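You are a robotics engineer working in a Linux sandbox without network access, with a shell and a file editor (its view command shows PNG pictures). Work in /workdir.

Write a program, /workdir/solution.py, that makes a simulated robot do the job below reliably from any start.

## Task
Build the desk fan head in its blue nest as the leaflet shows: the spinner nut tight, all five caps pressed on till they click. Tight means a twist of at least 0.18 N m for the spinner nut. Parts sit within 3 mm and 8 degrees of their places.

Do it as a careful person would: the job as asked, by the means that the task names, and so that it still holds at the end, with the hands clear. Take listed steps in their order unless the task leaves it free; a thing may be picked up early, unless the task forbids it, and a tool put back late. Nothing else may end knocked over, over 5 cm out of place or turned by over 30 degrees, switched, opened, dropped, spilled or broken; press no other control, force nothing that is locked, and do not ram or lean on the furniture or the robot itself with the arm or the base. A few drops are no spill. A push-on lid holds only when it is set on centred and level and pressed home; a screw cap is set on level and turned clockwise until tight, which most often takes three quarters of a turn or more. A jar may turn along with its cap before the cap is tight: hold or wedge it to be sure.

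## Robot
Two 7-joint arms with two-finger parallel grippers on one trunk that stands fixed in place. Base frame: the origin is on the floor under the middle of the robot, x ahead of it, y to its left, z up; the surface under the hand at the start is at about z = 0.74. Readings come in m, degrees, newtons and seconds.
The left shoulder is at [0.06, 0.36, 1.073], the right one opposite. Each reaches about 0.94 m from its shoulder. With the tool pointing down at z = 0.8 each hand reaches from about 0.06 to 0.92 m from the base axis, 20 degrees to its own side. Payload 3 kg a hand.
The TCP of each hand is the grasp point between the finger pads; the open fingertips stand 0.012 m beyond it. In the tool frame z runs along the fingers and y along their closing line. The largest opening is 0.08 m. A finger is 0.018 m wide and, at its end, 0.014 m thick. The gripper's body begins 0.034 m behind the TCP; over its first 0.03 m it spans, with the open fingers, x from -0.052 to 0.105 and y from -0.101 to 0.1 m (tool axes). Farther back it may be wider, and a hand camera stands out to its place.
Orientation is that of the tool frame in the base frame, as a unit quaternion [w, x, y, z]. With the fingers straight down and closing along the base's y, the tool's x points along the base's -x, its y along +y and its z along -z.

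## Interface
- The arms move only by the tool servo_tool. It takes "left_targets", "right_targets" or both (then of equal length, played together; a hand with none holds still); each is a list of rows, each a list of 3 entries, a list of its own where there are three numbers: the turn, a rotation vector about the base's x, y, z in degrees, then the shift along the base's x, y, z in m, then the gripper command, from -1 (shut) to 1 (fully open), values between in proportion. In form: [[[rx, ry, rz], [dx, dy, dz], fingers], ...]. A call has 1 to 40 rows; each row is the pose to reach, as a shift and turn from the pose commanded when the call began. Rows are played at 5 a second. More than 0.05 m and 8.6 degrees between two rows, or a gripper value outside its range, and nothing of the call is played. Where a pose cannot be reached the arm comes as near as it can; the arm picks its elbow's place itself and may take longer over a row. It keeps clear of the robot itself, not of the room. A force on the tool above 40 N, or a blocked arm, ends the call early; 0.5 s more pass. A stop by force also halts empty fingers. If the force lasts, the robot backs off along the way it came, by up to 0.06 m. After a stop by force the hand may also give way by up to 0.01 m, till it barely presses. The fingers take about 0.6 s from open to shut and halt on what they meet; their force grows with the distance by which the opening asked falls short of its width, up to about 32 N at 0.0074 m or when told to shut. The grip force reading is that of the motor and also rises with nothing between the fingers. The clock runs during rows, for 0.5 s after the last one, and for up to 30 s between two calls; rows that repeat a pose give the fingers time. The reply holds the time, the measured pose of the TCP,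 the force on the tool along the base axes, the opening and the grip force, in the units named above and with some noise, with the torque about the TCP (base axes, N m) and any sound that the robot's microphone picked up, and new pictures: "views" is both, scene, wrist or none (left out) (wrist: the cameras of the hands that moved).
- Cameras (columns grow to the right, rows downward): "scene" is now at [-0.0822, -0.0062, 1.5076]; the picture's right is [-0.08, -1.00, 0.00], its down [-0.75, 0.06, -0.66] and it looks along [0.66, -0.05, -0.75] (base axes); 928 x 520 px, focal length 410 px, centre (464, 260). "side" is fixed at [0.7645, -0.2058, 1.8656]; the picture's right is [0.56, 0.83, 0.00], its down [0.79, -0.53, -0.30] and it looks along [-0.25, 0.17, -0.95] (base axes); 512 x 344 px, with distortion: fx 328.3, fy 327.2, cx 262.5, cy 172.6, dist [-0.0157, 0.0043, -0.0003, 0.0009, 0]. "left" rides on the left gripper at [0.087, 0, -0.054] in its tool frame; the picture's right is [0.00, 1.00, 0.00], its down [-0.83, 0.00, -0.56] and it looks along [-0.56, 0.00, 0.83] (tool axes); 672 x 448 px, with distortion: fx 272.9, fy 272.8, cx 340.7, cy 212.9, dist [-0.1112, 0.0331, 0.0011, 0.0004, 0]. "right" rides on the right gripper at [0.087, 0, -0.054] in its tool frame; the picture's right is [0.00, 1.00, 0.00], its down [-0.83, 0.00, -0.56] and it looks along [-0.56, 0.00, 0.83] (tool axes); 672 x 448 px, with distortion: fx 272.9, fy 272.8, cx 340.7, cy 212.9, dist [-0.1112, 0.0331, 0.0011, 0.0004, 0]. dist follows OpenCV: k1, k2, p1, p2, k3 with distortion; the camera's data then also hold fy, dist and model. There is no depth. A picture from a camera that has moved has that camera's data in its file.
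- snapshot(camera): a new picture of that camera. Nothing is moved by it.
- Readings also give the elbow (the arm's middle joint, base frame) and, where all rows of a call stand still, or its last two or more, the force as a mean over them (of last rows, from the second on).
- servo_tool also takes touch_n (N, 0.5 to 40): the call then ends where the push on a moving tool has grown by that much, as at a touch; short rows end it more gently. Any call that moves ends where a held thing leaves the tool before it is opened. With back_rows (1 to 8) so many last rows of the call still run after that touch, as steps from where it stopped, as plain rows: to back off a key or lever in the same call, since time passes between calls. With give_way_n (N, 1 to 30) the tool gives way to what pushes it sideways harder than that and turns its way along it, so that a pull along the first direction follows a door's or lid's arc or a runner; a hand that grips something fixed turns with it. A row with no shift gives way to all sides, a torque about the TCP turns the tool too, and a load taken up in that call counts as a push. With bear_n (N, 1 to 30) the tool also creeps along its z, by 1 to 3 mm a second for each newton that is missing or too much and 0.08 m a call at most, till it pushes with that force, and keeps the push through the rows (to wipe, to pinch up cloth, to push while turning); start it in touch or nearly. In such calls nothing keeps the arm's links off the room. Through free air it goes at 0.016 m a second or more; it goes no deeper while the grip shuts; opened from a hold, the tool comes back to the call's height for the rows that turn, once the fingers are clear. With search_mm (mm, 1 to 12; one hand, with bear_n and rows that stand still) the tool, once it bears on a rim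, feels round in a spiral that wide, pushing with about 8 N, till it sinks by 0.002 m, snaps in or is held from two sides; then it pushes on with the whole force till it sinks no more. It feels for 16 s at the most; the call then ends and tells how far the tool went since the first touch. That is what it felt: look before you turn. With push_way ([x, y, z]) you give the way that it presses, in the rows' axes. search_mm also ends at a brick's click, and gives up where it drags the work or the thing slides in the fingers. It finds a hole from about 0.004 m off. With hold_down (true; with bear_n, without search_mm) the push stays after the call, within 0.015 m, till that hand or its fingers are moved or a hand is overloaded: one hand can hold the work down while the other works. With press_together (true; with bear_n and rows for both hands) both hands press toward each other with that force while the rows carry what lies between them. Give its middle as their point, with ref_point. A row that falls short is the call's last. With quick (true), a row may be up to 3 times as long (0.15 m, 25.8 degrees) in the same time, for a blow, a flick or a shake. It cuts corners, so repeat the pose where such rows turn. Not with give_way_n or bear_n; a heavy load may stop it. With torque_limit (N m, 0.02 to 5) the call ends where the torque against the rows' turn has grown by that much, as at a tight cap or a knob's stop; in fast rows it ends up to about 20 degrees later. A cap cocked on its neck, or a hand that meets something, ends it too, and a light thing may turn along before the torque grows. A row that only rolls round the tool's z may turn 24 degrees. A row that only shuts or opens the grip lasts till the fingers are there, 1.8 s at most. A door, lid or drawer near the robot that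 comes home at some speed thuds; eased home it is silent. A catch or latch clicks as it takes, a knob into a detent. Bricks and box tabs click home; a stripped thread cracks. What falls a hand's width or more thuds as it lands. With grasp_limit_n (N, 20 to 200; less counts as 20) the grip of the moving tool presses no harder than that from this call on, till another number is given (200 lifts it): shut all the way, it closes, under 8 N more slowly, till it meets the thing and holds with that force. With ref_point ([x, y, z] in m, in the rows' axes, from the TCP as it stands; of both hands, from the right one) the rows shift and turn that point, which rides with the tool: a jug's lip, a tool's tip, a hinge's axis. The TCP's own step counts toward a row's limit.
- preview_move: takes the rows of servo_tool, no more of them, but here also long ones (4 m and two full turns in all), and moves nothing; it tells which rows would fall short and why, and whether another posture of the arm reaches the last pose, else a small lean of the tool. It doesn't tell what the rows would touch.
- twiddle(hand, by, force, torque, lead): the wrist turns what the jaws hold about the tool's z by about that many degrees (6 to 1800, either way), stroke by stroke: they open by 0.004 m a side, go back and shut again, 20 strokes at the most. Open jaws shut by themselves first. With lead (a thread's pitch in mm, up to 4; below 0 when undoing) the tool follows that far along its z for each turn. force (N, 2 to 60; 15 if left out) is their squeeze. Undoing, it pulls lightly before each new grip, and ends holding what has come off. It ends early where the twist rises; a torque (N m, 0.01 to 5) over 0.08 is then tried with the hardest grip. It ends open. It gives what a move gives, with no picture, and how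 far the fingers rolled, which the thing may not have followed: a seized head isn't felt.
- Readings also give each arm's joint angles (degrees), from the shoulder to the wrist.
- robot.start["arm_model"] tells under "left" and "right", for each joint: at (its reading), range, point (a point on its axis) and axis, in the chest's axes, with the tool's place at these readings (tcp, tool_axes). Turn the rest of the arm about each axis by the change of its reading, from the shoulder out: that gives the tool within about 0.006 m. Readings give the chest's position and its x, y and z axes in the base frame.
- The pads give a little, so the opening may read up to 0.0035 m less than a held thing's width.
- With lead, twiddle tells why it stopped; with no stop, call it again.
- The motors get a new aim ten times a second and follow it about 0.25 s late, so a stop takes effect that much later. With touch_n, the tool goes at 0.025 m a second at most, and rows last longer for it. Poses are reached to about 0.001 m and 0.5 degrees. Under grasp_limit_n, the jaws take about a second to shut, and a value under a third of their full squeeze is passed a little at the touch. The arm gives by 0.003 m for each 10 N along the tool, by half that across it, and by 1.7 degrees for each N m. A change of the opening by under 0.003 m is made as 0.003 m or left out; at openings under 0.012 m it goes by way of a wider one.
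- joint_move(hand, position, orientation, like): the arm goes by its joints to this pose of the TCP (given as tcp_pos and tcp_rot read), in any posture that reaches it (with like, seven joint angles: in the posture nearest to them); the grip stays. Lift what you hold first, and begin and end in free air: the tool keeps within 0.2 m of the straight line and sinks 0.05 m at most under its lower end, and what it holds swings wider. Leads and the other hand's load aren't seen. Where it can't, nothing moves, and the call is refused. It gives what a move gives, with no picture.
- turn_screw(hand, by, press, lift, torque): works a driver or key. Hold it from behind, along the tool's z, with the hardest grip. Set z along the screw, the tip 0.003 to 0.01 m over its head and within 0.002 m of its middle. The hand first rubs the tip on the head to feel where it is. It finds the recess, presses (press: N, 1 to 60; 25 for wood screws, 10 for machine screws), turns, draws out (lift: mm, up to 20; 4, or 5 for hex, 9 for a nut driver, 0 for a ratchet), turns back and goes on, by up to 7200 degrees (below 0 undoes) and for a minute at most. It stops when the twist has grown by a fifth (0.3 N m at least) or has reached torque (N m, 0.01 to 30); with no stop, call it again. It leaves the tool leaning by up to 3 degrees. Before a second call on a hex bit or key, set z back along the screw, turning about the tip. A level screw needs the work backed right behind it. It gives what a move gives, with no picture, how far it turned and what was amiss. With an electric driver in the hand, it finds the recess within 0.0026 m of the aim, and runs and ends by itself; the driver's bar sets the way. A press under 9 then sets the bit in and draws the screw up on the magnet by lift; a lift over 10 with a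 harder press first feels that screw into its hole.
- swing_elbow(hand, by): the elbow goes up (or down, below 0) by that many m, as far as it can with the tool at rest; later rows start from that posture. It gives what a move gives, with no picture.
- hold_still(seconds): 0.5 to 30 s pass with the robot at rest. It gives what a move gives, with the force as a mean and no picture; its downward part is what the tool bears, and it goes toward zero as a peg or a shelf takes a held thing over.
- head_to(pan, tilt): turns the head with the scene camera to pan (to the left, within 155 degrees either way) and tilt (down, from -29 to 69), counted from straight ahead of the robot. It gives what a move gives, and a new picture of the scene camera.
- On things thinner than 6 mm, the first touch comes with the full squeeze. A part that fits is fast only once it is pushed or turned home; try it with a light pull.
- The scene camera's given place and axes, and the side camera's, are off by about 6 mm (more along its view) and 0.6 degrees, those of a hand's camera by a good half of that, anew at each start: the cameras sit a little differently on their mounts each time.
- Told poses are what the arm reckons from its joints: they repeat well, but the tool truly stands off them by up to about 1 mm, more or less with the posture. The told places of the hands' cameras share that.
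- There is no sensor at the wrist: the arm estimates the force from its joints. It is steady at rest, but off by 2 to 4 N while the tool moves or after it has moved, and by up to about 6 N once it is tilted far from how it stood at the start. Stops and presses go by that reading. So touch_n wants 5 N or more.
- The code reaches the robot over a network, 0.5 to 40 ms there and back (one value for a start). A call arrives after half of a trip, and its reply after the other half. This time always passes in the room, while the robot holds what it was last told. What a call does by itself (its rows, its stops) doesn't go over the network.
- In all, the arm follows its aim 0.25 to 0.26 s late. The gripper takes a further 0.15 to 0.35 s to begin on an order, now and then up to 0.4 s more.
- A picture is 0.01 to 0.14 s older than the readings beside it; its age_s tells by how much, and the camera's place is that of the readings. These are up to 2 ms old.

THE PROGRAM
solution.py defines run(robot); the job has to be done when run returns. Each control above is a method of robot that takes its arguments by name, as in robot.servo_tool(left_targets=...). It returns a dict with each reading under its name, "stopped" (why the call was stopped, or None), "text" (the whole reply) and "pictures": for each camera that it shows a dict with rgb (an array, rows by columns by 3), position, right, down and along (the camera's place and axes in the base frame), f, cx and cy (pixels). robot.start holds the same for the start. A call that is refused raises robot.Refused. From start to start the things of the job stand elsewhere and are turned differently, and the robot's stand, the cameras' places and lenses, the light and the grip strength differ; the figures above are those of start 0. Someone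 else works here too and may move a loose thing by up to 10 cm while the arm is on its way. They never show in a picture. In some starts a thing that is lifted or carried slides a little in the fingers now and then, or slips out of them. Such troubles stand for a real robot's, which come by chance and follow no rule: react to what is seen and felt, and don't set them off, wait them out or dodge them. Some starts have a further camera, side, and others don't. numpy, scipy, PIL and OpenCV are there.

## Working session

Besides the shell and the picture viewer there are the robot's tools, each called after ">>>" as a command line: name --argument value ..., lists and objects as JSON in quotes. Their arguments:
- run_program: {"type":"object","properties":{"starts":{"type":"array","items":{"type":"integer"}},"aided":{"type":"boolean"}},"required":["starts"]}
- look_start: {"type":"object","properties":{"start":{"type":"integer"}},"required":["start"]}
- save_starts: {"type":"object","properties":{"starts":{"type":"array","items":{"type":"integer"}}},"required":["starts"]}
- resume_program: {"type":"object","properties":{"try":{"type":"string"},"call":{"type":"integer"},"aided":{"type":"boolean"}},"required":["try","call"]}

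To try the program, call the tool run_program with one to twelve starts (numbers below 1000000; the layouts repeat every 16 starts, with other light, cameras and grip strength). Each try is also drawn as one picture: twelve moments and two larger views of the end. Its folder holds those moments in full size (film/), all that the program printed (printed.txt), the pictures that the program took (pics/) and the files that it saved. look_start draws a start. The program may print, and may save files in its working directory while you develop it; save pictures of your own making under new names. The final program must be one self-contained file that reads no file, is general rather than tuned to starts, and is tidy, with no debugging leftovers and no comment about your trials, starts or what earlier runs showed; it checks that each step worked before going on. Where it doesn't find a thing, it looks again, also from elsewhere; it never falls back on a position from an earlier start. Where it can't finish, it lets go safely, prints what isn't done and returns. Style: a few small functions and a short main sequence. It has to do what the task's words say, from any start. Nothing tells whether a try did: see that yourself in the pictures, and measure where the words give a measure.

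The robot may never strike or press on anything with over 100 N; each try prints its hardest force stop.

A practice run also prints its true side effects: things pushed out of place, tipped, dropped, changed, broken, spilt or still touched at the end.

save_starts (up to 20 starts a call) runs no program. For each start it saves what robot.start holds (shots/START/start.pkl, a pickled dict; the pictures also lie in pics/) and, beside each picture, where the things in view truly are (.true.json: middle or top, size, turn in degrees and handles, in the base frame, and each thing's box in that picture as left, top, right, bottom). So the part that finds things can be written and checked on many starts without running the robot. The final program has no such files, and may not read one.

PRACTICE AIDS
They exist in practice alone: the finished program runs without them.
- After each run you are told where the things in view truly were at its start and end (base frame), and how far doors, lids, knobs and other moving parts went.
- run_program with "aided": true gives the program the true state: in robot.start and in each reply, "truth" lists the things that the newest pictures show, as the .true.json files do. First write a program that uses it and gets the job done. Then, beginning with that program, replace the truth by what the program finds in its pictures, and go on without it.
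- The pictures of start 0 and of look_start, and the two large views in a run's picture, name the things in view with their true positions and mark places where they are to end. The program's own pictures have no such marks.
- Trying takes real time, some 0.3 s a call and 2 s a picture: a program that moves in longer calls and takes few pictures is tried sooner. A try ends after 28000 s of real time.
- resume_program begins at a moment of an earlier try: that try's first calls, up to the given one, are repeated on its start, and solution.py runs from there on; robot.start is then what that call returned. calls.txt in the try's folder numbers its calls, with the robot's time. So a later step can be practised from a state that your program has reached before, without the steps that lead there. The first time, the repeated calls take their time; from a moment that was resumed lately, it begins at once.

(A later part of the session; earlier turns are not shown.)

```bash
cd /workdir && ls && ls src exp tools && wc -l src/* exp/common.py tools/* && cat build.sh
```

```text
build.sh
exp
log.txt
pics
runs
shots
solution.py
src
start0
tmp
tools
exp:
calib.py
common.py
devlib.py
e1.py
e2.py
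e3.py
e4.py
e5.py
e6.py
e7.py

src:
00_head.py
10_geometry.py
20_arm.py
30_view.py
40_shapes.py
50_fit.py
55_calibrate.py
60_parts.py

tools:
ba.py
ba2.py
base0.py
fingerfit.py
geo.py
layouts.py
lg.sh
lib.py
m1.py
m2.py
m3.py
m4.py
m5.py
m6.py
offline_tail.py
olddata.py
pfit.py
t1.py
t2.py
   15 src/00_head.py
   60 src/10_geometry.py
  114 src/20_arm.py
   46 src/30_view.py
   88 src/40_shapes.py
   79 src/50_fit.py
   42 src/55_calibrate.py
   68 src/60_parts.py
   89 exp/common.py
   64 tools/ba.py
   53 tools/ba2.py
   45 tools/base0.py
   44 tools/fingerfit.py
   22 tools/geo.py
   14 tools/layouts.py
    4 tools/lg.sh
  556 tools/lib.py
   18 tools/m1.py
   26 tools/m2.py
   23 tools/m3.py
   19 tools/m4.py
   22 tools/m5.py
   16 tools/m6.py
   44 tools/offline_tail.py
   15 tools/olddata.py
   47 tools/pfit.py
    5 tools/t1.py
    6 tools/t2.py
 1644 total
#!/bin/bash
# ./build.sh exp/name.py : development build ; ./build.sh : final build
cd /workdir
if [ -n "$1" ]; then cat src/*.py exp/devlib.py "$@" > solution.py; else cat src/*.py | grep -v '# dev$' > solution.py; fi
cat src/*.py > tools/lib.py
cat tools/offline_tail.py >> tools/lib.py
python3 -c "import ast;ast.parse(open('solution.py').read())"
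```

```bash
cd /workdir && cat src/00_head.py src/10_geometry.py src/20_arm.py src/30_view.py
```

```text
"""Builds the desk fan head in its nest. Lengths are in metres, angles in degrees, poses are 4 x 4 matrices."""
import itertools

import cv2
import numpy as np
from scipy.spatial.transform import Rotation

MM = 0.001
TABLE = 0.74
TRAVEL = 0.99


class Failed(Exception):
    """A step did not work out."""


# ---------------------------------------------------------------- geometry

def pose(place=(0, 0, 0), rotation=np.eye(3)):
    result = np.eye(4)
    result[:3, :3], result[:3, 3] = rotation, place
    return result


def shift(x=0.0, y=0.0, z=0.0):
    return pose((x, y, z))


def turn(axis, degrees):
    vector = np.eye(3)["xyz".index(axis)] if isinstance(axis, str) else unit(axis)
    return pose(rotation=Rotation.from_rotvec(vector * degrees, degrees=True).as_matrix())


def unit(vectors):
    return vectors / np.maximum(np.linalg.norm(vectors, axis=-1, keepdims=True), 1e-12)


def inverse(frame):
    return pose(-frame[:3, :3].T @ frame[:3, 3], frame[:3, :3].T)


def carry(frame, points):
    return np.asarray(points) @ frame[:3, :3].T + frame[:3, 3]


def difference(start, end):
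    """The shift and the turn (a rotation vector) that lead from one pose to another."""
    return end[:3, 3] - start[:3, 3], Rotation.from_matrix(end[:3, :3] @ start[:3, :3].T).as_rotvec(degrees=True)


def apart(start, end):
    return tuple(np.linalg.norm(part) for part in difference(start, end))


def between(start, end, share):
    step, twist = difference(start, end)
    return pose(start[:3, 3] + step * share, Rotation.from_rotvec(twist * share, degrees=True).as_matrix() @ start[:3, :3])


def heading(frame):
    return np.degrees(np.arctan2(frame[1, 0], frame[0, 0]))


def tilt(frame):
    return np.degrees(np.arccos(np.clip(frame[2, 2], -1, 1)))


def wrap(degrees, period=360):
    return (degrees + period / 2) % period - period / 2


def downward(yaw=0.0, lean=0.0, roll=0.0):
    """The tool pointing down; at yaw 0 its camera is on the robot's side, and lean swings the fingers away from it."""
    return turn("z", yaw) @ turn("x", roll) @ turn("y", 180 - lean)


# ---------------------------------------------------------------- arms

class Kinematics:
    """Forward and inverse kinematics of one arm, for many poses at once."""
    REST = np.array([0, 25, 0, 100, 0, 60, -45.0])
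    STIFF = np.array([0.2, 0.1, 1.0, 0.0, 0.6, 0.1, 0.0])

    def __init__(self, model, chest):
        self.zero, self.limits = np.array(model["at"]), np.array(model["range"])
        self.limits = self.limits + [6, -6]
        self.limits[3] = 38, 160
        self.points = carry(chest, model["point"])
        self.axes = unit(np.array(model["axis"])) @ chest[:3, :3].T
        self.tool = chest @ pose(model["tcp"], Rotation.from_matrix(np.array(model["tool_axes"]).T).as_matrix())
        self.shoulder = self.points[0]

    def forward(self, joints):
        """Tool poses, and each joint's place and axis."""
        joints = np.atleast_2d(joints)
        rotation, offset = np.tile(np.eye(3), (len(joints), 1, 1)), np.zeros((len(joints), 3))
        places, axes = [], []
        for point, axis, angles in zip(self.points, self.axes, np.radians(joints - self.zero).T):
            places.append(rotation @ point + offset)
            axes.append(rotation @ axis)
            cross = np.cross(np.eye(3), axis)
            spin = np.eye(3) + np.sin(angles)[:, None, None] * cross + (1 - np.cos(angles))[:, None, None] * (cross @ cross)
            rotation = rotation @ spin
            offset = places[-1] - rotation @ point
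        tools = np.tile(np.eye(4), (len(joints), 1, 1))
        tools[:, :3, :3], tools[:, :3, 3] = rotation @ self.tool[:3, :3], rotation @ self.tool[:3, 3] + offset
        return tools, np.stack(places, 1), np.stack(axes, 1)

    def errors(self, tools, targets):
        twist = Rotation.from_matrix(targets[:, :3, :3] @ tools[:, :3, :3].transpose(0, 2, 1)).as_rotvec()
        return np.c_[targets[:, :3, 3] - tools[:, :3, 3], 0.2 * twist]

    def seeds(self, targets):
        joints = np.tile(self.REST, (len(targets), 1))
        way = targets[:, :3, 3] - 0.2 * targets[:, :3, 2] - self.shoulder
        joints[:, 0] = np.degrees(np.arctan2(way[:, 1], way[:, 0])) * self.axes[0, 2]
        tools, _, axes = self.forward(joints)
        twist = Rotation.from_matrix(targets[:, :3, :3] @ tools[:, :3, :3].transpose(0, 2, 1)).as_rotvec(degrees=True)
        joints[:, 6] += (twist * axes[:, 6]).sum(1)
        return joints

    def solve(self, targets, joints=None):
        """Joint angles for these tool poses, and whether each pose is reached."""
        targets = np.array(targets).reshape(-1, 4, 4)
        joints = self.seeds(targets) if joints is None else np.array(np.broadcast_to(joints, (len(targets), 7)))
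        for step in range(40):
            tools, places, axes = self.forward(joints)
            jacobian = np.concatenate([np.cross(axes, tools[:, None, :3, 3] - places), 0.2 * axes], 2).transpose(0, 2, 1)
            inside = np.minimum(joints - self.limits[:, 0], self.limits[:, 1] - joints)
            ease = 0.15 * self.STIFF * (self.REST - joints) + np.sign(self.limits.mean(1) - joints) * np.maximum(15 - inside, 0) * 0.4
            ease = np.radians(ease) * (step < 28)
            wanted = self.errors(tools, targets) - np.einsum("nij,nj->ni", jacobian, ease)
            gain = np.linalg.solve(jacobian @ jacobian.transpose(0, 2, 1) + 2e-4 * np.eye(6), wanted[..., None])
            change = np.degrees(ease + (jacobian * gain).sum(1))
            change *= 20 / np.maximum(np.abs(change).max(1, keepdims=True), 20)
            joints = np.clip(joints + change, *self.limits.T)
        return joints, np.linalg.norm(self.errors(self.forward(joints)[0], targets), axis=1) < 0.7 * MM

    def strain(self, joints):
        """How awkward postures are: 0 in the middle of the ranges, about 1 for each joint at its end."""
        inside = np.minimum(joints - self.limits[:, 0], self.limits[:, 1] - joints)
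        return (np.clip(1 - inside / 25, 0, 1) ** 2).sum(-1) + (np.abs(joints[..., [2, 4]]).sum(-1) / 150) ** 2


class Arm:
    """One arm with its gripper and camera. tool is the measured pose, aim the commanded one."""

    def __init__(self, robot, side):
        self.robot, self.side, self.fingers = robot, side, 1.0
        start = robot.start
        self.chain = Kinematics(start["arm_model"][side], pose(start["chest position"], np.array(start["chest axes"]).T))
        self.read(start)
        self.told_mount = inverse(self.tool) @ camera_pose(start["pictures"][side])
        self.mount = self.told_mount

    def read(self, reply, aim=None):
        def get(name):
            return np.array(reply[f"{self.side}_{name}"])
        self.tool = pose(get("tcp_pos"), Rotation.from_quat(np.roll(get("tcp_rot"), -1)).as_matrix())
        self.joints, self.force, self.torque = get("joint angles"), get("force"), get("ft_torque")
        self.width, self.reply = float(get("gripper_width")), reply
        self.aim = self.tool if aim is None or reply.get("stopped") else aim
        return not reply.get("stopped")

    def play(self, poses, **options):
        """Leads the tool through these poses in one call; tells whether it got to the end without a stop."""
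        rows = [[twist.tolist(), step.tolist(), self.fingers] for step, twist in (difference(self.aim, p) for p in poses)]
        return self.read(self.robot.servo_tool(**{f"{self.side}_targets": rows}, **options), poses[-1])

    def line(self, target, speed=0.2, rest=0, **options):
        """Moves the tool along a straight line."""
        length, angle = apart(self.aim, target)
        count = int(np.clip(np.ceil(max(length * 5 / speed, angle / 8)), 1, 40 - rest))
        return self.play([between(self.aim, target, k / count) for k in range(1, count + 1)] + [target] * rest, **options)

    def open(self, width, rest=3):
        self.fingers = float(np.clip(width / 0.04 - 1, -1, 1))
        self.play([self.aim] * rest)

    def swing(self, target, joints):
        """Goes by the joints, through free air."""
        quaternion = np.roll(Rotation.from_matrix(target[:3, :3]).as_quat(), 1)
        return self.read(self.robot.joint_move(hand=self.side, position=target[:3, 3].tolist(), orientation=quaternion.tolist(),
                                               like=[float(angle) for angle in joints]), target)

    def look(self):
        picture = self.robot.snapshot(camera=self.side)["pictures"][self.side]
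        self.tool = camera_pose(picture) @ inverse(self.told_mount)
        return View(picture, self.tool @ self.mount, self.tool, self.width)

# ---------------------------------------------------------------- pictures

def camera_pose(picture):
    axes = np.array([picture["right"], picture["down"], picture["along"]]).T
    return pose(picture["position"], Rotation.from_matrix(axes).as_matrix())


class View:
    """A picture with its camera; for a hand's camera also the tool's pose and opening."""

    def __init__(self, picture, camera=None, tool=None, width=None):
        self.rgb = np.asarray(picture["rgb"], np.float32)
        self.camera = camera_pose(picture) if camera is None else camera
        self.tool, self.width = tool, width
        self.focal = np.array([picture["f"], picture.get("fy", picture["f"])])
        self.centre = np.array([picture["cx"], picture["cy"]]) - 0.5
        self.lens = np.array(picture.get("dist", np.zeros(5)), float)

    def project(self, points):
        local = (np.asarray(points) - self.camera[:3, 3]) @ self.camera[:3, :3]
        x, y = np.moveaxis(np.clip(local[..., :2] / np.maximum(local[..., 2:], 1e-3), -4, 4), -1, 0)
        k1, k2, p1, p2, k3 = self.lens
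        r2 = x * x + y * y
        gain = 1 + r2 * (k1 + r2 * (k2 + r2 * k3))
        bent = [x * gain + 2 * p1 * x * y + p2 * (r2 + 2 * x * x), y * gain + p1 * (r2 + 2 * y * y) + 2 * p2 * x * y]
        return np.stack(bent, -1) * self.focal + self.centre

    def rays(self, pixels):
        scaled = ((np.asarray(pixels, float) - self.centre) / self.focal).reshape(-1, 1, 2)
        flat = cv2.undistortPointsIter(scaled, np.eye(3), self.lens, None, None, (3, 30, 1e-9)).reshape(-1, 2)
        return unit(np.c_[flat, np.ones(len(flat))]) @ self.camera[:3, :3].T

    def on_level(self, pixels, height):
        rays, eye = self.rays(pixels), self.camera[:3, 3]
        return eye + rays * (height - eye[2]) / np.minimum(rays[:, 2:], -1e-3)

    def inside(self, pixels, margin=0):
        return ((pixels >= margin) & (pixels <= np.array(self.rgb.shape[1::-1]) - 1 - margin)).all(-1)


def sample(image, pixels):
    """The image at these (rows, columns, 2) positions, interpolated."""
    grid = np.asarray(pixels, np.float32)
    return cv2.remap(image, grid[..., 0], grid[..., 1], cv2.INTER_LINEAR, borderMode=cv2.BORDER_REPLICATE)
```

```bash
cd /workdir && cat src/40_shapes.py src/50_fit.py src/55_calibrate.py src/60_parts.py
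```

```text
# ---------------------------------------------------------------- shapes

class Shape:
    """A triangle mesh with marks along its edges; lines are further edges drawn on it, as (start, end, normal)."""

    def __init__(self, pieces, lines=(), colour=None, spacing=1.5 * MM):
        self.pieces, self.colour = pieces, colour
        self.triangles = np.concatenate([vertices[faces] for vertices, faces in pieces]) if pieces else np.zeros((0, 3, 3))
        edges = [edges_of(*piece) for piece in pieces] + [np.array([[a, b, n, n]], float) for a, b, n in lines]
        edges = np.concatenate(edges)
        drawn = np.arange(len(edges)) >= len(edges) - len(lines)
        lengths = np.linalg.norm(edges[:, 1] - edges[:, 0], axis=1)
        counts = np.maximum(np.round(lengths / spacing), 1).astype(int)
        owner = np.repeat(np.arange(len(edges)), counts)
        share = (np.concatenate([np.arange(count) for count in counts]) + 0.5) / counts[owner]
        start, end, self.side_a, self.side_b = edges[owner].transpose(1, 0, 2)
        self.marks, self.tangents = start + (end - start) * share[:, None], unit(end - start)
        self.weights = np.minimum(lengths / counts / spacing, 1)[owner]
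        self.sharp = ((self.side_a * self.side_b).sum(1) < 0.8) | drawn[owner]

    def hides(self, eye, points):
        """Which points lie behind this shape as seen from the eye."""
        corners = self.triangles - eye
        normals = np.cross(corners[:, 1] - corners[:, 0], corners[:, 2] - corners[:, 0])
        offsets = (normals * corners[:, 0]).sum(1)
        corners, normals, offsets = corners[offsets < 0], normals[offsets < 0], offsets[offsets < 0]
        rays = points - eye
        hit = rays @ normals.T < offsets * 1.002
        for k in range(3):
            hit &= rays @ np.cross(corners[:, k], corners[:, k - 1]).T >= 0
        return hit.any(1)

    def visible(self, eye):
        """The marks that show as edges from the eye, and which of them are on the outline."""
        facing_a, facing_b = (((eye - self.marks) * side).sum(1) > 0 for side in (self.side_a, self.side_b))
        outline = facing_a != facing_b
        chosen = np.flatnonzero(outline | (self.sharp & facing_a))
        lifted = self.marks[chosen] + unit(self.side_a + self.side_b)[chosen] * 0.1 * MM
        chosen = chosen[~self.hides(eye, lifted)]
        return chosen, outline[chosen]


def edges_of(vertices, faces):
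    """Rows of start, end and the two faces' normals for all edges of a closed mesh that are not flat."""
    corners = vertices[faces]
    normals = np.cross(corners[:, 1] - corners[:, 0], corners[:, 2] - corners[:, 0])
    owners = {(face[k - 1], face[k]): i for i, face in enumerate(faces.tolist()) for k in range(3)}
    a, b, first, second = np.array([(a, b, i, owners[b, a]) for (a, b), i in owners.items() if a < b and (b, a) in owners]).T
    edges = np.stack([vertices[a], vertices[b], unit(normals[first]), unit(normals[second])], 1)
    return edges[(edges[:, 2] * edges[:, 3]).sum(1) < 1 - 1e-7]


def loft(rings, closed=False):
    """A solid through rings of points that run anticlockwise round the way from the first ring to the last."""
    rings = np.asarray(rings, float)
    count, size = rings.shape[:2]
    index = np.arange(count * size).reshape(count, size)
    lower, upper = (index, np.roll(index, -1, 0)) if closed else (index[:-1], index[1:])
    faces = [np.stack([lower, np.roll(lower, -1, 1), np.roll(upper, -1, 1)], -1), np.stack([lower, np.roll(upper, -1, 1), upper], -1)]
    if not closed:
        strip = np.array([(k, k + 1, size - 1 - k) for k in range(size // 2 - (size % 2 == 0))]
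                         + [(k + 1, size - 2 - k, size - 1 - k) for k in range(size // 2 - 1)])
        faces += [index[0][strip[:, ::-1]], index[-1][strip]]
    return rings.reshape(-1, 3), np.concatenate([part.reshape(-1, 3) for part in faces])


def circle(radius, height, count, centre=(0, 0), phase=0.0):
    angles = np.radians(phase + np.arange(count) * 360 / count)
    return np.c_[centre[0] + radius * np.cos(angles), centre[1] + radius * np.sin(angles), np.full(count, height)]


def lathe(profile, count=32, centre=(0, 0), hollow=False, phase=0.0):
    """A turned solid from (radius, height) pairs in mm, rising on the outside and, if hollow, falling on the inside."""
    return loft([circle(radius, height, count, centre, phase) * MM for radius, height in profile], hollow)


def block(xs, ys, zs):
    """A box between these limits in mm."""
    (x0, x1), (y0, y1) = sorted(xs), sorted(ys)
    return loft(np.array([[(x0, y0, z), (x1, y0, z), (x1, y1, z), (x0, y1, z)] for z in sorted(zs)]) * MM)


def drawn_loop(corners):
    """Lines round a level polygon whose corners are given in mm."""
    corners = np.asarray(corners, float) * MM
    return [(a, b, (0, 0, 1)) for a, b in zip(corners, np.roll(corners, -1, 0))]


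# ---------------------------------------------------------------- fitting shapes to pictures

def edge_marks(view, shape, frame, screens=()):
    """The shape's visible marks in this view, with their pixels, outward directions and whether they are outline."""
    eye = view.camera[:3, 3]
    chosen, outline = shape.visible(carry(inverse(frame), eye))
    points = carry(frame, shape.marks[chosen])
    pixels = view.project(points)
    free = view.inside(pixels, 4)
    for screen, place in screens:
        free[free] = ~screen.hides(carry(inverse(place), eye), carry(inverse(place), points[free]))
    chosen, outline, points, pixels = chosen[free], outline[free], points[free], pixels[free]
    along = view.project(points + shape.tangents[chosen] @ frame[:3, :3].T * 0.1 * MM) - pixels
    outward = view.project(points + (shape.side_a + shape.side_b)[chosen] @ frame[:3, :3].T * 0.1 * MM) - pixels
    across = unit(along)[:, ::-1] * [1, -1]
    across *= np.where((across * outward).sum(1, keepdims=True) < 0, -1, 1)
    scale = np.linalg.norm(along, axis=1) * np.linalg.norm(points - eye, axis=1) / (0.1 * MM * view.focal[0])
    return chosen, pixels, across, outline, shape.weights[chosen] * np.minimum(scale, 1)


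def find_edges(view, pixels, across, reach, colour=None, outline=None):
    """How far along each direction the most likely edge lies, in pixels, and how clear it is (0 to 1)."""
    steps = np.arange(-reach - 2.5, reach + 2.6, 0.5)
    line = pixels[:, None] + across[:, None] * steps[:, None]
    sideways = across[:, None, ::-1] * [1, -1]
    colours = sum(sample(view.rgb, line + k * sideways) for k in (-1, 0, 1)) / 3
    slope = np.linalg.norm(colours[:, 3:] - colours[:, :-3], axis=2)
    slope = (slope[:, 1:] + slope[:, :-1]) / 2
    before, middle, after = slope[:, 1:-3], slope[:, 2:-2], slope[:, 3:-1]
    offsets = steps[4:-4] + 0.25 * (after - before) / np.maximum(2 * middle - before - after, 1e-6)
    clear = np.where((middle >= before) & (middle > after), np.clip((middle - 5) / 20, 0, 1) * (1 + middle / 150), 0)
    if colour:
        own = colour(colours)
        clear *= np.where(outline[:, None], 0.15 + 0.85 * np.clip(own[:, :-8] - own[:, 8:], 0, 1), 0.1 + 0.6 * own[:, :-8] * own[:, 8:])
    best = (clear * np.exp(-0.5 * (steps[4:-4] / (0.7 * reach)) ** 2)).argmax(1)
    rows = np.arange(len(best))
    return np.clip(offsets[rows, best], -reach - 1, reach + 1), np.minimum(clear[rows, best], 1)


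def nudge(change):
    return pose(change[:3], Rotation.from_rotvec(change[3:]).as_matrix())


def fit(sightings, guess, freedom, reaches=(6, 4, 3, 2, 2)):
    """Refines a pose until the shape's edges lie on those in the pictures.

    sightings are (view, shape, screens) triples; freedom tells how far the guess may be off along (mm) and about (degrees)
    its own axes. Returns the pose and the share of the outline that the pictures confirm.
    """
    spread = np.maximum(np.r_[np.array(freedom[:3]) * MM, np.radians(freedom[3:])], 1e-7)
    change, agreement = np.zeros(6), 0.0
    for reach in reaches:
        found = []
        for view, shape, screens in sightings:
            chosen, pixels, across, outline, weights = edge_marks(view, shape, guess @ nudge(change), screens)
            if len(chosen):
                offsets, clear = find_edges(view, pixels, across, reach, shape.colour, outline)
                found.append((view, shape.marks[chosen], pixels + across * offsets[:, None], across, weights, clear, outline))
        if not found:
            return guess, 0.0
        weights, clear, outline = (np.concatenate([entry[k] for entry in found]) for k in (4, 5, 6))

        def misses(trial):
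            frame = guess @ nudge(trial)
            return np.concatenate([((view.project(carry(frame, marks)) - seen) * across).sum(1) for view, marks, seen, across, *_ in found])

        miss = misses(change)
        slopes = np.stack([(misses(change + step) - miss) / 1e-6 for step in np.eye(6) * 1e-6], 1)
        step = np.zeros(6)
        for tolerance in reach * np.array([1, 0.5, 0.3, 0.3]):
            trust = weights * clear / (1 + ((miss + slopes @ step) / tolerance) ** 2) ** 2 / (0.5 * reach) ** 2
            step = -np.linalg.solve(slopes.T @ (slopes * trust[:, None]) + np.diag(spread ** -2),
                                    slopes.T @ (trust * miss) + change / spread ** 2)
        change += step
        counted = weights * np.where(outline, 1, 0.3)
        agreement = (counted * (np.abs(miss + slopes @ step) < 0.9) * (clear > 0.2)).sum() / max(counted.sum(), 1e-9)
    return guess @ nudge(change), agreement


# ---------------------------------------------------------------- the hand and its camera

FINGER_EDGES = np.array([[(8.37, 1.5, 9.97), (8.37, 8.06, 9.97)], [(8.37, 9.26, 8.97), (8.37, 9.39, -4.38)],
                         [(-8.37, 1.5, -5.38), (-8.37, 6.74, -5.38)], [(6.87, 7.95, -5.38), (-6.87, 7.94, -5.38)],
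                         [(8.37, 14.33, 7.97), (8.37, 14.35, -3.38)], [(9.03, 16.76, -8), (10.02, 24.39, -21)],
                         [(-9.03, 9.05, -8), (-10.02, 14.9, -18)]]) * MM


def both_fingers(points, width):
    """Points on one finger, given from its pad's face, as points on both in the tool frame."""
    points = np.asarray(points) + [0, width / 2, 0]
    return np.concatenate([points, points * [1, -1, 1]])


def finger_screen(view):
    """The fingers as something that hides what lies behind them, with their pose."""
    sections = [(-36, 12, 14, 30), (-22, 11.5, 12, 27), (-6.6, 10, 7.5, 17), (-6.4, 9.5, -0.4, 15.5), (11, 9.5, -0.4, 15.5)]
    rings = np.array([[(-x, near, z), (x, near, z), (x, far, z), (-x, far, z)] for z, x, near, far in sections]) * MM
    rings += [0, view.width / 2, 0]
    body = block((-32, 32), (-100, 100), (-60, -33))
    return Shape([loft(rings), loft(rings * [-1, -1, 1]), body], spacing=1), view.tool


def mount_from_fingers(views):
    """Where the camera truly sits on the hand, from the fingers' edges at several openings."""
    grid = np.array(list(itertools.product(np.arange(-12, 12.1, 1.0), repeat=3))) * MM
    spots = [(8.4, y, z) for y in (2, 8.3) for z in (-4, 2, 9)] + [(x, y, -5.4) for x in (-7, 0) for y in (2, 7)]
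    lit = [(8.4, 10.5, z) for z in (-4, 2, 8)] + [(x, 9.3, -5.4) for x in (-6, 0, 6)] + [(8.4, 5, 11.5), (-10, 4, -5.4)]
    contrast = 0
    for view, (points, sign) in itertools.product(views, ((spots, -1), (lit, 1))):
        places = carry(view.tool, both_fingers(np.array(points) * MM, view.width)[None] + grid[:, None])
        contrast += sign * sample(np.minimum(view.rgb.mean(2), 130), view.project(places)).mean(1)
    sightings = []
    for view in views:
        starts, ends = (both_fingers(FINGER_EDGES[:, k], view.width) for k in (0, 1))
        seen = View.__new__(View)
        seen.__dict__.update(view.__dict__, camera=inverse(view.tool) @ view.camera)
        sightings.append((seen, Shape([], [(a, b, (1, 0, -1)) for a, b in zip(starts, ends)], spacing=MM), ()))
    frame, agreement = fit(sightings, pose(grid[contrast.argmax()]), (4, 4, 4, 0.25, 0.25, 0.25), (5, 4, 3, 2, 2))
    return inverse(frame) @ sightings[0][0].camera, agreement



# ---------------------------------------------------------------- the parts

def ramp(values, low, high):
    return np.clip((values - low) / (high - low), 0, 1)


def warm_colour(low, high, strength):
    """A test for colours between red (0) and yellow (1) that gives 0 to 1 for each pixel."""
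    def test(pixels):
        red, green, blue = np.moveaxis(pixels, -1, 0)
        hue = (green - blue) / np.maximum(red - blue, 1)
        return ramp((red - blue) / (red + blue + 10), strength, strength + 0.15) * ramp(hue, low, low + 0.1) * ramp(hue, high, high - 0.1)
    return test


RED, ORANGE, YELLOW = warm_colour(-0.5, 0.22, 0.2), warm_colour(0.18, 0.75, 0.15), warm_colour(0.68, 1.4, 0.15)
STUDS = circle(90.0, 0, 4, phase=45)[:, :2]
POCKET_RADIUS = 18.9
VANE = np.array([(5, 6.9, 13.5, 87.5), (9, 7.2, 14.7, 83.9), (13, 7.5, 17.4, 79.9), (18, 7.8, 22.5, 73.9), (23, 7.9, 29, 67.7),
                 (28, 8.1, 35.5, 60.4), (33, 8.5, 41.1, 52.7), (38, 8.8, 44.9, 44.6), (43, 9.1, 46.4, 37.3), (47, 9.2, 41.8, 35.9),
                 (50, 9.3, 32.9, 35.7), (52.5, 9.5, 21.7, 35.5)])


def blade_shape():
    """Root block, peg and vane; the origin is under the block, x runs outward. VANE holds x, z, chord and pitch."""
    rings = []
    for x, z, chord, pitch in VANE:
        _, along, normal = turn("x", pitch)[:3, :3].T
        middle = np.array([x, 0, z]) + np.outer(np.linspace(-0.5, 0.5, 5), chord * along)
        rings.append(np.r_[middle - 0.88 * normal, middle[::-1] + 0.88 * normal] * MM)
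    return Shape([block((-4.85, 4.85), (-5.84, 5.84), (0, 13.5)), block((-2.75, 2.75), (-4.25, 4.25), (-9.8, 0)), loft(rings)], colour=ORANGE)


def hub_shape():
    pocket = np.array([(16.0, -4.42, 12), (21.8, -4.42, 12), (21.8, 4.42, 12), (16.0, 4.42, 12)])
    lines = sum((drawn_loop(carry(turn("z", 60 * k), pocket)) for k in range(6)), drawn_loop(circle(6.0, 12, 6, phase=30)))
    return Shape([lathe([(26.3, 0), (26.3, 12)], 24)], lines, spacing=MM)


def back_shape(with_shaft):
    pieces = [lathe([(84.2, 70), (84.2, 74.3), (80, 74.3), (80, 70)], 48, hollow=True)]
    for stud in STUDS:
        pieces += [lathe([(7.3, 70.7), (7.3, 74.3)], 16, stud), lathe([(2.45, 74.3), (2.45, 115.2), (1.65, 116)], 12, stud)]
    if with_shaft:
        pieces += [lathe([(12, 58), (12, 58.4)], 24), lathe([(5.75, 58.4), (5.75, 78.6)], 6), lathe([(3.85, 78.6), (3.85, 110.6), (3.05, 111.4)], 12)]
    return Shape(pieces, spacing=2 * MM)


def frame_pieces(height):
    """A rim with four lugs."""
    lugs = [lathe([(7.05, 0), (7.05, height), (3.05, height), (3.05, 0)], 16, stud, hollow=True) for stud in STUDS]
    return [lathe([(84.6, 0), (84.6, height), (80.6, height), (80.6, 0)], 48, hollow=True)] + lugs


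SHAPES = {
    "back": back_shape(True),
    "spacer": Shape([lathe([(12, 0), (12, 8.9), (6.3, 8.9), (5.8, 8.3), (5.8, 0)], hollow=True)], spacing=MM),
    "hub": hub_shape(),
    "blade": blade_shape(),
    "disc": Shape([lathe([(24.3, 0), (24.3, 9), (4.6, 9), (4.3, 8.5), (4.3, 0)], 48, hollow=True)], colour=ORANGE, spacing=MM),
    "nut": Shape([lathe([(14.5, 0), (14.5, 12), (13.5, 12.3), (13.5, 15.5), (12.5, 17)])], spacing=MM),
    "ring": Shape(frame_pieces(29.7), colour=YELLOW, spacing=2 * MM),
    "guard": Shape(frame_pieces(3.9) + [lathe([(18, 20), (18, 31.7)]), lathe([(3.8, 31.7), (3.8, 37.6)], 12)], spacing=2 * MM),
    "stud cap": Shape([lathe([(7, 0), (7, 11.8), (5, 14)], 24)], colour=RED, spacing=MM),
    "centre cap": Shape([lathe([(17, 0), (17, 8.7), (13.9, 10.4)])], colour=YELLOW, spacing=MM),
}
```

```bash
cd /workdir && cat exp/common.py exp/devlib.py tools/offline_tail.py exp/e7.py tools/layouts.py tools/m6.py tools/lg.sh
```

```text
def goto(arm, T, zs=0.97, rest=1):
    up = arm.tool.copy(); up[2,3] = max(zs, up[2,3]); hi = T.copy(); hi[2,3] = max(zs, T[2,3])
    q, ok = arm.chain.solve([hi, T])
    if not ok.all(): log('unreachable', ok); raise Failed('unreachable')
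    if up[2,3] - arm.tool[2,3] > 0.005: arm.line(up)
    arm.swing(hi, q[0])
    arm.line(T, rest=rest)
def calibrate(arm):
    views = []
    for w in (0.02, 0.05, 0.08):
        arm.open(w, 6); views.append(arm.look())
    arm.mount, a = mount_from_fingers(views)
    log('mount', arm.side, show(arm.mount), a)
def sight(views, shape, extra=()):
    return [(v, shape, [finger_screen(v), *extra]) for v in views]
def around(arm, H, offsets=((-70, 35), (-70, -35), (0, 0)), first=True):
    views = []
    for k, (x, y) in enumerate(offsets):
        T = H @ shift(x * MM, y * MM)
        if k == 0 and first: goto(arm, T, rest=2)
        else: arm.line(T, rest=2)
        views.append(arm.look())
    return views
def locate(arm, kind, guess, H, free=(3, 3, 1, 0, 0, 0), **kw):
    views = around(arm, H, **kw)
    P, a = fit(sight(views, SHAPES[kind]), guess, free)
    log('locate', kind, show(P), round(a, 2)); keep('locate', kind, views, P)
    return P
def inhand(arm, kind, rel, free=(1, .3, .5, .5, 2, .5)):
    v = arm.look()
    P, a = fit(sight([v], SHAPES[kind]), v.tool @ rel, free, (4, 3, 2, 2))
    new = inverse(v.tool) @ P
    log('inhand', kind, show(inverse(rel) @ new), round(a, 2), 'w', arm.width); keep('inhand', kind, [v], P)
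    return new
def steps(arm, T, step, n, **kw):
    for k in range(n):
        T = shift(z=-step) @ T
        if not arm.line(T, rest=2, **kw): break
        if arm.force[2] > 12: break
def mm(v): return (np.array(v) * 1e3).round(1).tolist()
def note(arm): return ' | '.join(l for l in arm.reply['text'].split('\n') if not l.startswith(('left', 'right', 'chest', 'head pan', 'time_s', 'pictures', 'stops so')))
def take(R, kind, xy, yaw=0, free=0, height=0.0135, tyaw=0):
    P = shift(*xy, TABLE) @ turn('z', yaw)
    G = P @ shift(z=height) @ downward(tyaw)
    R.open(0.08)
    P = locate(R, kind, P, shift(z=0.04) @ G, (3, 3, 1, 0, 0, free))
    G = P @ shift(z=height) @ downward(tyaw)
    R.line(shift(z=0.004) @ G, 0.1); R.line(G, 0.01, rest=1)
    R.open(0, 6); rel = inverse(R.tool) @ P; R.line(shift(z=0.05) @ G, rest=2)
    rel = shift(y=-rel[1, 3]) @ rel
    return inhand(R, kind, rel, (.7, .3, .3, .5, 1, .5))
def setup(robot, both=False):
    L, R = Arm(robot, 'left'), Arm(robot, 'right')
    goto(L, shift(0.4, 0.45, 1.05) @ downward()); goto(R, shift(0.5, -0.15, 1.05) @ downward())
    if both: calibrate(L)
    calibrate(R)
    H = shift(0.605, -0.07, 0.88) @ downward()
    B = locate(R, 'back', shift(0.6054, -0.0702, 0.74), H, (2, 2, 1, .1, .1, 1))
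    return L, R, H, B
def spacer_on(R, B, H):
    rel = take(R, 'spacer', (0.4348, -0.072))
    goto(R, B @ shift(z=0.116) @ inverse(rel)); R.line(B @ shift(z=0.068) @ inverse(rel), 0.025, touch_n=8)
    log('spacer', mm((inverse(B) @ R.tool @ rel)[:3, 3])); R.open(0.04, 5); R.line(H)
def hub_on(R, B, H):
    rel = take(R, 'hub', (0.46, -0.312), 10.5, 5, tyaw=-30)
    at = lambda z: B @ shift(z=z * MM) @ turn('z', 30) @ inverse(rel)
    goto(R, at(116)); R.line(at(82), 0.025, touch_n=8); R.line(at(66), 0.01, touch_n=6)
    log('hub', mm((inverse(B) @ R.tool @ rel)[:3, 3]), note(R)[:40]); R.open(0.07, 5); R.line(H); R.open(0.08)
    return locate(R, 'hub', B @ shift(z=0.0673) @ turn('z', 30), H, (1, 1, 1, .5, .5, 3), first=False)
GRIP = shift(0.009, 0, 0.0145) @ downward()
def blade_from_rack(R, y):
    P = shift(0.4476, y, 0.7623) @ turn('y', 1.5) @ turn('x', -2.3)
    R.open(0.08); rack = (Shape([block((436, 456), (20, 340), (740, 762))]), np.eye(4))
    views = around(R, shift(z=0.04) @ P @ GRIP)
    P, a = fit(sight(views, SHAPES['blade'], [rack]), P, (2, 2, 1, 3, 3, 3)); log('rack blade', show(P), round(a, 2))
    G = P @ GRIP
    R.open(0.024); R.line(shift(z=0.004) @ G, 0.1); R.line(G, 0.01, rest=1)
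    R.open(0, 6); rel = inverse(R.tool) @ P; R.line(P @ shift(z=0.015) @ GRIP, 0.02); log('pull', R.force.tolist()); R.line(shift(z=0.05) @ G, rest=2)
    return inhand(R, 'blade', shift(y=-rel[1, 3]) @ rel, (1, .3, 1, 1, 3, 1))
def where(R, F, rel):
    P = inverse(F) @ R.tool @ rel; return mm(P[:3, 3]), np.round(R.force).astype(int).tolist(), note(R)[:16]
def resumed(robot, start=0):
    now = robot.start
    robot.start = pickle.load(open(f'/workdir/shots/{start}/start.pkl', 'rb'))
    L, R = Arm(robot, 'left'), Arm(robot, 'right')
    for a in (L, R): a.read(now); a.fingers = 1.0 if a.width > 0.07 else -1.0
    E = lambda p, e: pose(np.array(p) * MM, Rotation.from_euler('ZYX', e, degrees=True).as_matrix())
    L.mount = E([85.76, 0.8, -51.57], [90.14, 0, -34.29]); R.mount = E([85.54, 3.31, -54.0], [89.91, -0.11, -34.3])
    return L, R, shift(0.605, -0.07, 0.9) @ downward(), shift(0.60567, -0.07005, 0.7398) @ turn('z', -0.1)

# ---- development only
import pickle, time, traceback, os
np.set_printoptions(suppress=True, linewidth=200)
_LOG = open('log.txt', 'w')
_STORE = []
def log(*a):
    print(*a, file=_LOG, flush=True)
def keep(tag, *things):
    _STORE.append((tag, *[pack(t) for t in things]))
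def pack(t):
    if isinstance(t, View):
        d = {k: v for k, v in t.__dict__.items() if k in ('camera', 'tool', 'width', 'focal', 'centre', 'lens', 'side')}; d['rgb'] = t.rgb.astype(np.uint8); d['_view'] = 1; return d
    if isinstance(t, (list, tuple)): return [pack(x) for x in t]
    return t
def show(T):
    return f"{(T[:3,3]*1000).round(2)} ypr {Rotation.from_matrix(T[:3,:3]).as_euler('ZYX',degrees=True).round(2)}"
class Recorder:
    def __init__(self, robot):
        self._r = robot; self.start = robot.start; self.Refused = robot.Refused; self.n = 0; self.truth = robot.start.get('truth')
    def __getattr__(self, name):
        def call(**kw):
            self.n += 1
            try:
                r = getattr(self._r, name)(**kw)
            except self.Refused as e:
                log(f'  #{self.n} {name} REFUSED {e}'); raise
            if 'truth' in r: self.truth = r['truth']
            side = kw.get('hand') or ('left' if 'left_targets' in kw else 'right')
            if side + '_tcp_pos' in r:
                o = {k: v for k, v in kw.items() if not k.endswith('targets') and k not in ('position', 'orientation', 'like', 'hand')}
                known = ('left_', 'right_', 'left joints', 'right joints', 'chest', 'head pan', 'time_s', 'pictures', 'stops so far')
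                extra = ' | '.join(l for l in r['text'].split('\n') if not l.startswith(known))
                log(f"  #{self.n} {name[:3]} {side[0]} t{r['time_s']:.0f} p{np.round(np.array(r[side+'_tcp_pos'])*1000,1).tolist()} F{r[side+'_force']} w{r[side+'_gripper_width']*1000:.1f} {o or ''} {extra}")
            return r
        return call
def run(robot):
    t0 = time.process_time()
    try:
        experiment(Recorder(robot))
    except Exception:
        log(traceback.format_exc()); print(traceback.format_exc()[-600:])
    log('cpu', time.process_time() - t0)
    pickle.dump(_STORE, open('store.pkl', 'wb'))

import pickle, glob, time
np.set_printoptions(suppress=True, linewidth=200)
def log(*a): print(*a)
def keep(*a): pass
def show(T):
    return f"{(T[:3,3]*1000).round(2)} ypr {Rotation.from_matrix(T[:3,:3]).as_euler('ZYX',degrees=True).round(2)}"
def unpack(t):
    if isinstance(t, dict) and '_view' in t:
        v = View.__new__(View); v.__dict__.update(t); v.rgb = t['rgb'].astype(np.float32); v.centre = np.where(np.abs(v.centre - [340.7, 212.9]) < 0.01, v.centre - 0.5, v.centre); return v
    if isinstance(t, (list, tuple)): return [unpack(x) for x in t]
    return t
def store(run, tags=None):
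    f = glob.glob(f'/workdir/runs/{run}store.pkl' if run.endswith('/') else f'/workdir/runs/{run}*/store.pkl')[0]
    return [unpack(s) for s in pickle.load(open(f, 'rb')) if tags is None or s[0] in tags]
def save(name, im): cv2.imwrite('/workdir/tmp/' + name, np.ascontiguousarray(np.clip(im, 0, 255).astype(np.uint8)[..., ::-1]))
def mont(ims, name, cols=2):
    ims = list(ims)
    while len(ims) % cols: ims.append(np.zeros_like(ims[0]))
    save(name, np.vstack([np.hstack(ims[k:k + cols]) for k in range(0, len(ims), cols)]))
def zoom(view, centre, half, k, marks=(), grid=0, gamma=1):
    hx, hy = (half, half) if np.isscalar(half) else half
    x0, y0 = int(centre[0] - hx), int(centre[1] - hy)
    M = np.array([[k, 0, -k * x0 + (k - 1) / 2], [0, k, -k * y0 + (k - 1) / 2]], float)
    im = np.clip(cv2.warpAffine(view.rgb, M, (int(2 * hx * k), int(2 * hy * k)), flags=cv2.INTER_CUBIC), 0, 255)
    im = (255 * (im / 255) ** gamma).astype(np.uint8)
    for uv, col in marks:
        for p in np.reshape(uv, (-1, 2)) @ M[:, :2].T + M[:, 2]:
            if np.all(np.abs(p) < 1e4): cv2.circle(im, (int(p[0] * 16), int(p[1] * 16)), 12, col, -1, cv2.LINE_AA, 4)
    if grid:
        for x in range(-(-x0 // grid) * grid, int(x0 + 2 * hx), grid):
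            X = int((x - x0 + .5) * k); cv2.line(im, (X, 0), (X, 8), (255, 0, 255)); cv2.putText(im, str(x), (X - 10, 20), 0, .35, (255, 0, 255))
        for y in range(-(-y0 // grid) * grid, int(y0 + 2 * hy), grid):
            Y = int((y - y0 + .5) * k); cv2.line(im, (0, Y), (8, Y), (255, 0, 255)); cv2.putText(im, str(y), (10, Y + 4), 0, .35, (255, 0, 255))
    return im
class FakeRobot:
    def __init__(self, s): self.start = pickle.load(open(f'/workdir/shots/{s}/start.pkl', 'rb'))
def overlay(view, items, half=70, k=4, centre=None, screens=(), gamma=1, grid=0):
    marks = []
    for shape, T in items:
        ch, px, ac, ol, w = edge_marks(view, shape, T, screens)
        marks += [(px[ol], (0, 255, 0)), (px[~ol], (0, 200, 255))]
    if centre is None: centre = np.concatenate([m[0] for m in marks]).mean(0)
    return zoom(view, centre, half, k, marks, grid, gamma)
def experiment(robot):
    arms = [Arm(robot, s) for s in ('left', 'right')]
    for arm, sg in zip(arms, (1, -1)):
        goto(arm, shift(0.4, 0.5 * sg, 1.05) @ downward(), 1.05)
    for arm, sg, ys in zip(arms, (1, -1), ((0.12, 0.38), (-0.1, -0.32, -0.54))):
        calibrate(arm)
        for x, row in ((0.52, ys[::-1]), (0.76, ys)):
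            for y in row:
                T = shift(x, y, 1.02) @ downward(180, -20); q, ok = arm.chain.solve([T])
                if not ok[0]: log('no', x, y); continue
                arm.swing(T, q[0]); keep('survey', arm.side, arm.look())
        goto(arm, shift(0.4, 0.5 * sg, 1.05) @ downward(), 1.05)
import json,glob,pickle,numpy as np
from PIL import Image
for s in range(16):
    allt={}
    for f in glob.glob(f'shots/{s}/pics/*.true.json'):
        for t in json.load(open(f))['things']:
            allt[(t['name'],tuple(t['centre']))]=t
    d=pickle.load(open(f'shots/{s}/start.pkl','rb'))
    print('== start',s,list(d['pictures']),d['left_tcp_pos'],d['right_tcp_pos'],d['head pan, tilt'],d['chest position'])
    for k in sorted(allt):
        t=allt[k]; print('  ',t['name'],t['centre'],t['yaw'],t['tilt'], t['size'] if s==0 or t['name'] not in('stud cap','fan blade','spacer ring','impeller hub','clamp disc','rim ring','wire front guard','spinner nut') else '', {a:b for a,b in t.items() if a not in('name','centre','yaw','tilt','size','box','foot_top_z')} or '')
ims=[pickle.load(open(f'shots/{s}/start.pkl','rb'))['pictures']['scene']['rgb'] for s in range(16)]
for k in range(4):
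    Image.fromarray(np.vstack([np.hstack(ims[4*k:4*k+2]),np.hstack(ims[4*k+2:4*k+4])])).save(f'tmp/scenes{k}.png')
from pfit import *
V=old('005')+old('006')+[v for v in old('004')]
def rack(g):
    x0,x1,hy,h,a0,a1,ay,ah,b0,b1,by,bh=g
    return [block((x0,x1),(-hy,hy),(0,h)),block((a0,a1),(-ay,ay),(h,ah)),block((b0,b1),(-by,by),(h,bh))],[]
vs=[v for v in near(V,(0.465,0.19,0.75),14,40)]
def ortho(v,z,x0,x1,y0,y1,s=0.5):
    X,Y=np.meshgrid(np.arange(x0,x1,s),np.arange(y0,y1,s),indexing='ij')
    im=sample(v.rgb,v.project(np.stack([X,Y,np.full_like(X,z)],-1)*MM)).copy()
    for x in range(x0,x1,10): im[int((x-x0)/s),:14]=(255,0,0); cv2.putText(im,str(x),(16,int((x-x0)/s)+4),0,.35,(255,0,0))
    for y in range(y0,y1,10): im[:6,int((y-y0)/s)]=(255,0,0)
    for y in range(y0,y1,50): cv2.putText(im,str(y),(int((y-y0)/s)-8,16),0,.35,(255,0,0))
    return im
if __name__=='__main__':
    for v in vs: print(v.camera[:3,3].round(2),end='')
    mont([ortho(vs[i],z,420,520,0,380) for i in (8,12) for z in (744,762)],'a.png',2)
#!/bin/bash
# compact log of a run: lg.sh RUN [all]
f=$(ls -d /workdir/runs/$1*/ | head -1)log.txt
if [ -n "$2" ]; then sed -E 's/  #/#/; s///; s/ +$//; s/, /,/g' $f; else grep -v '^  #' $f; fi
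```

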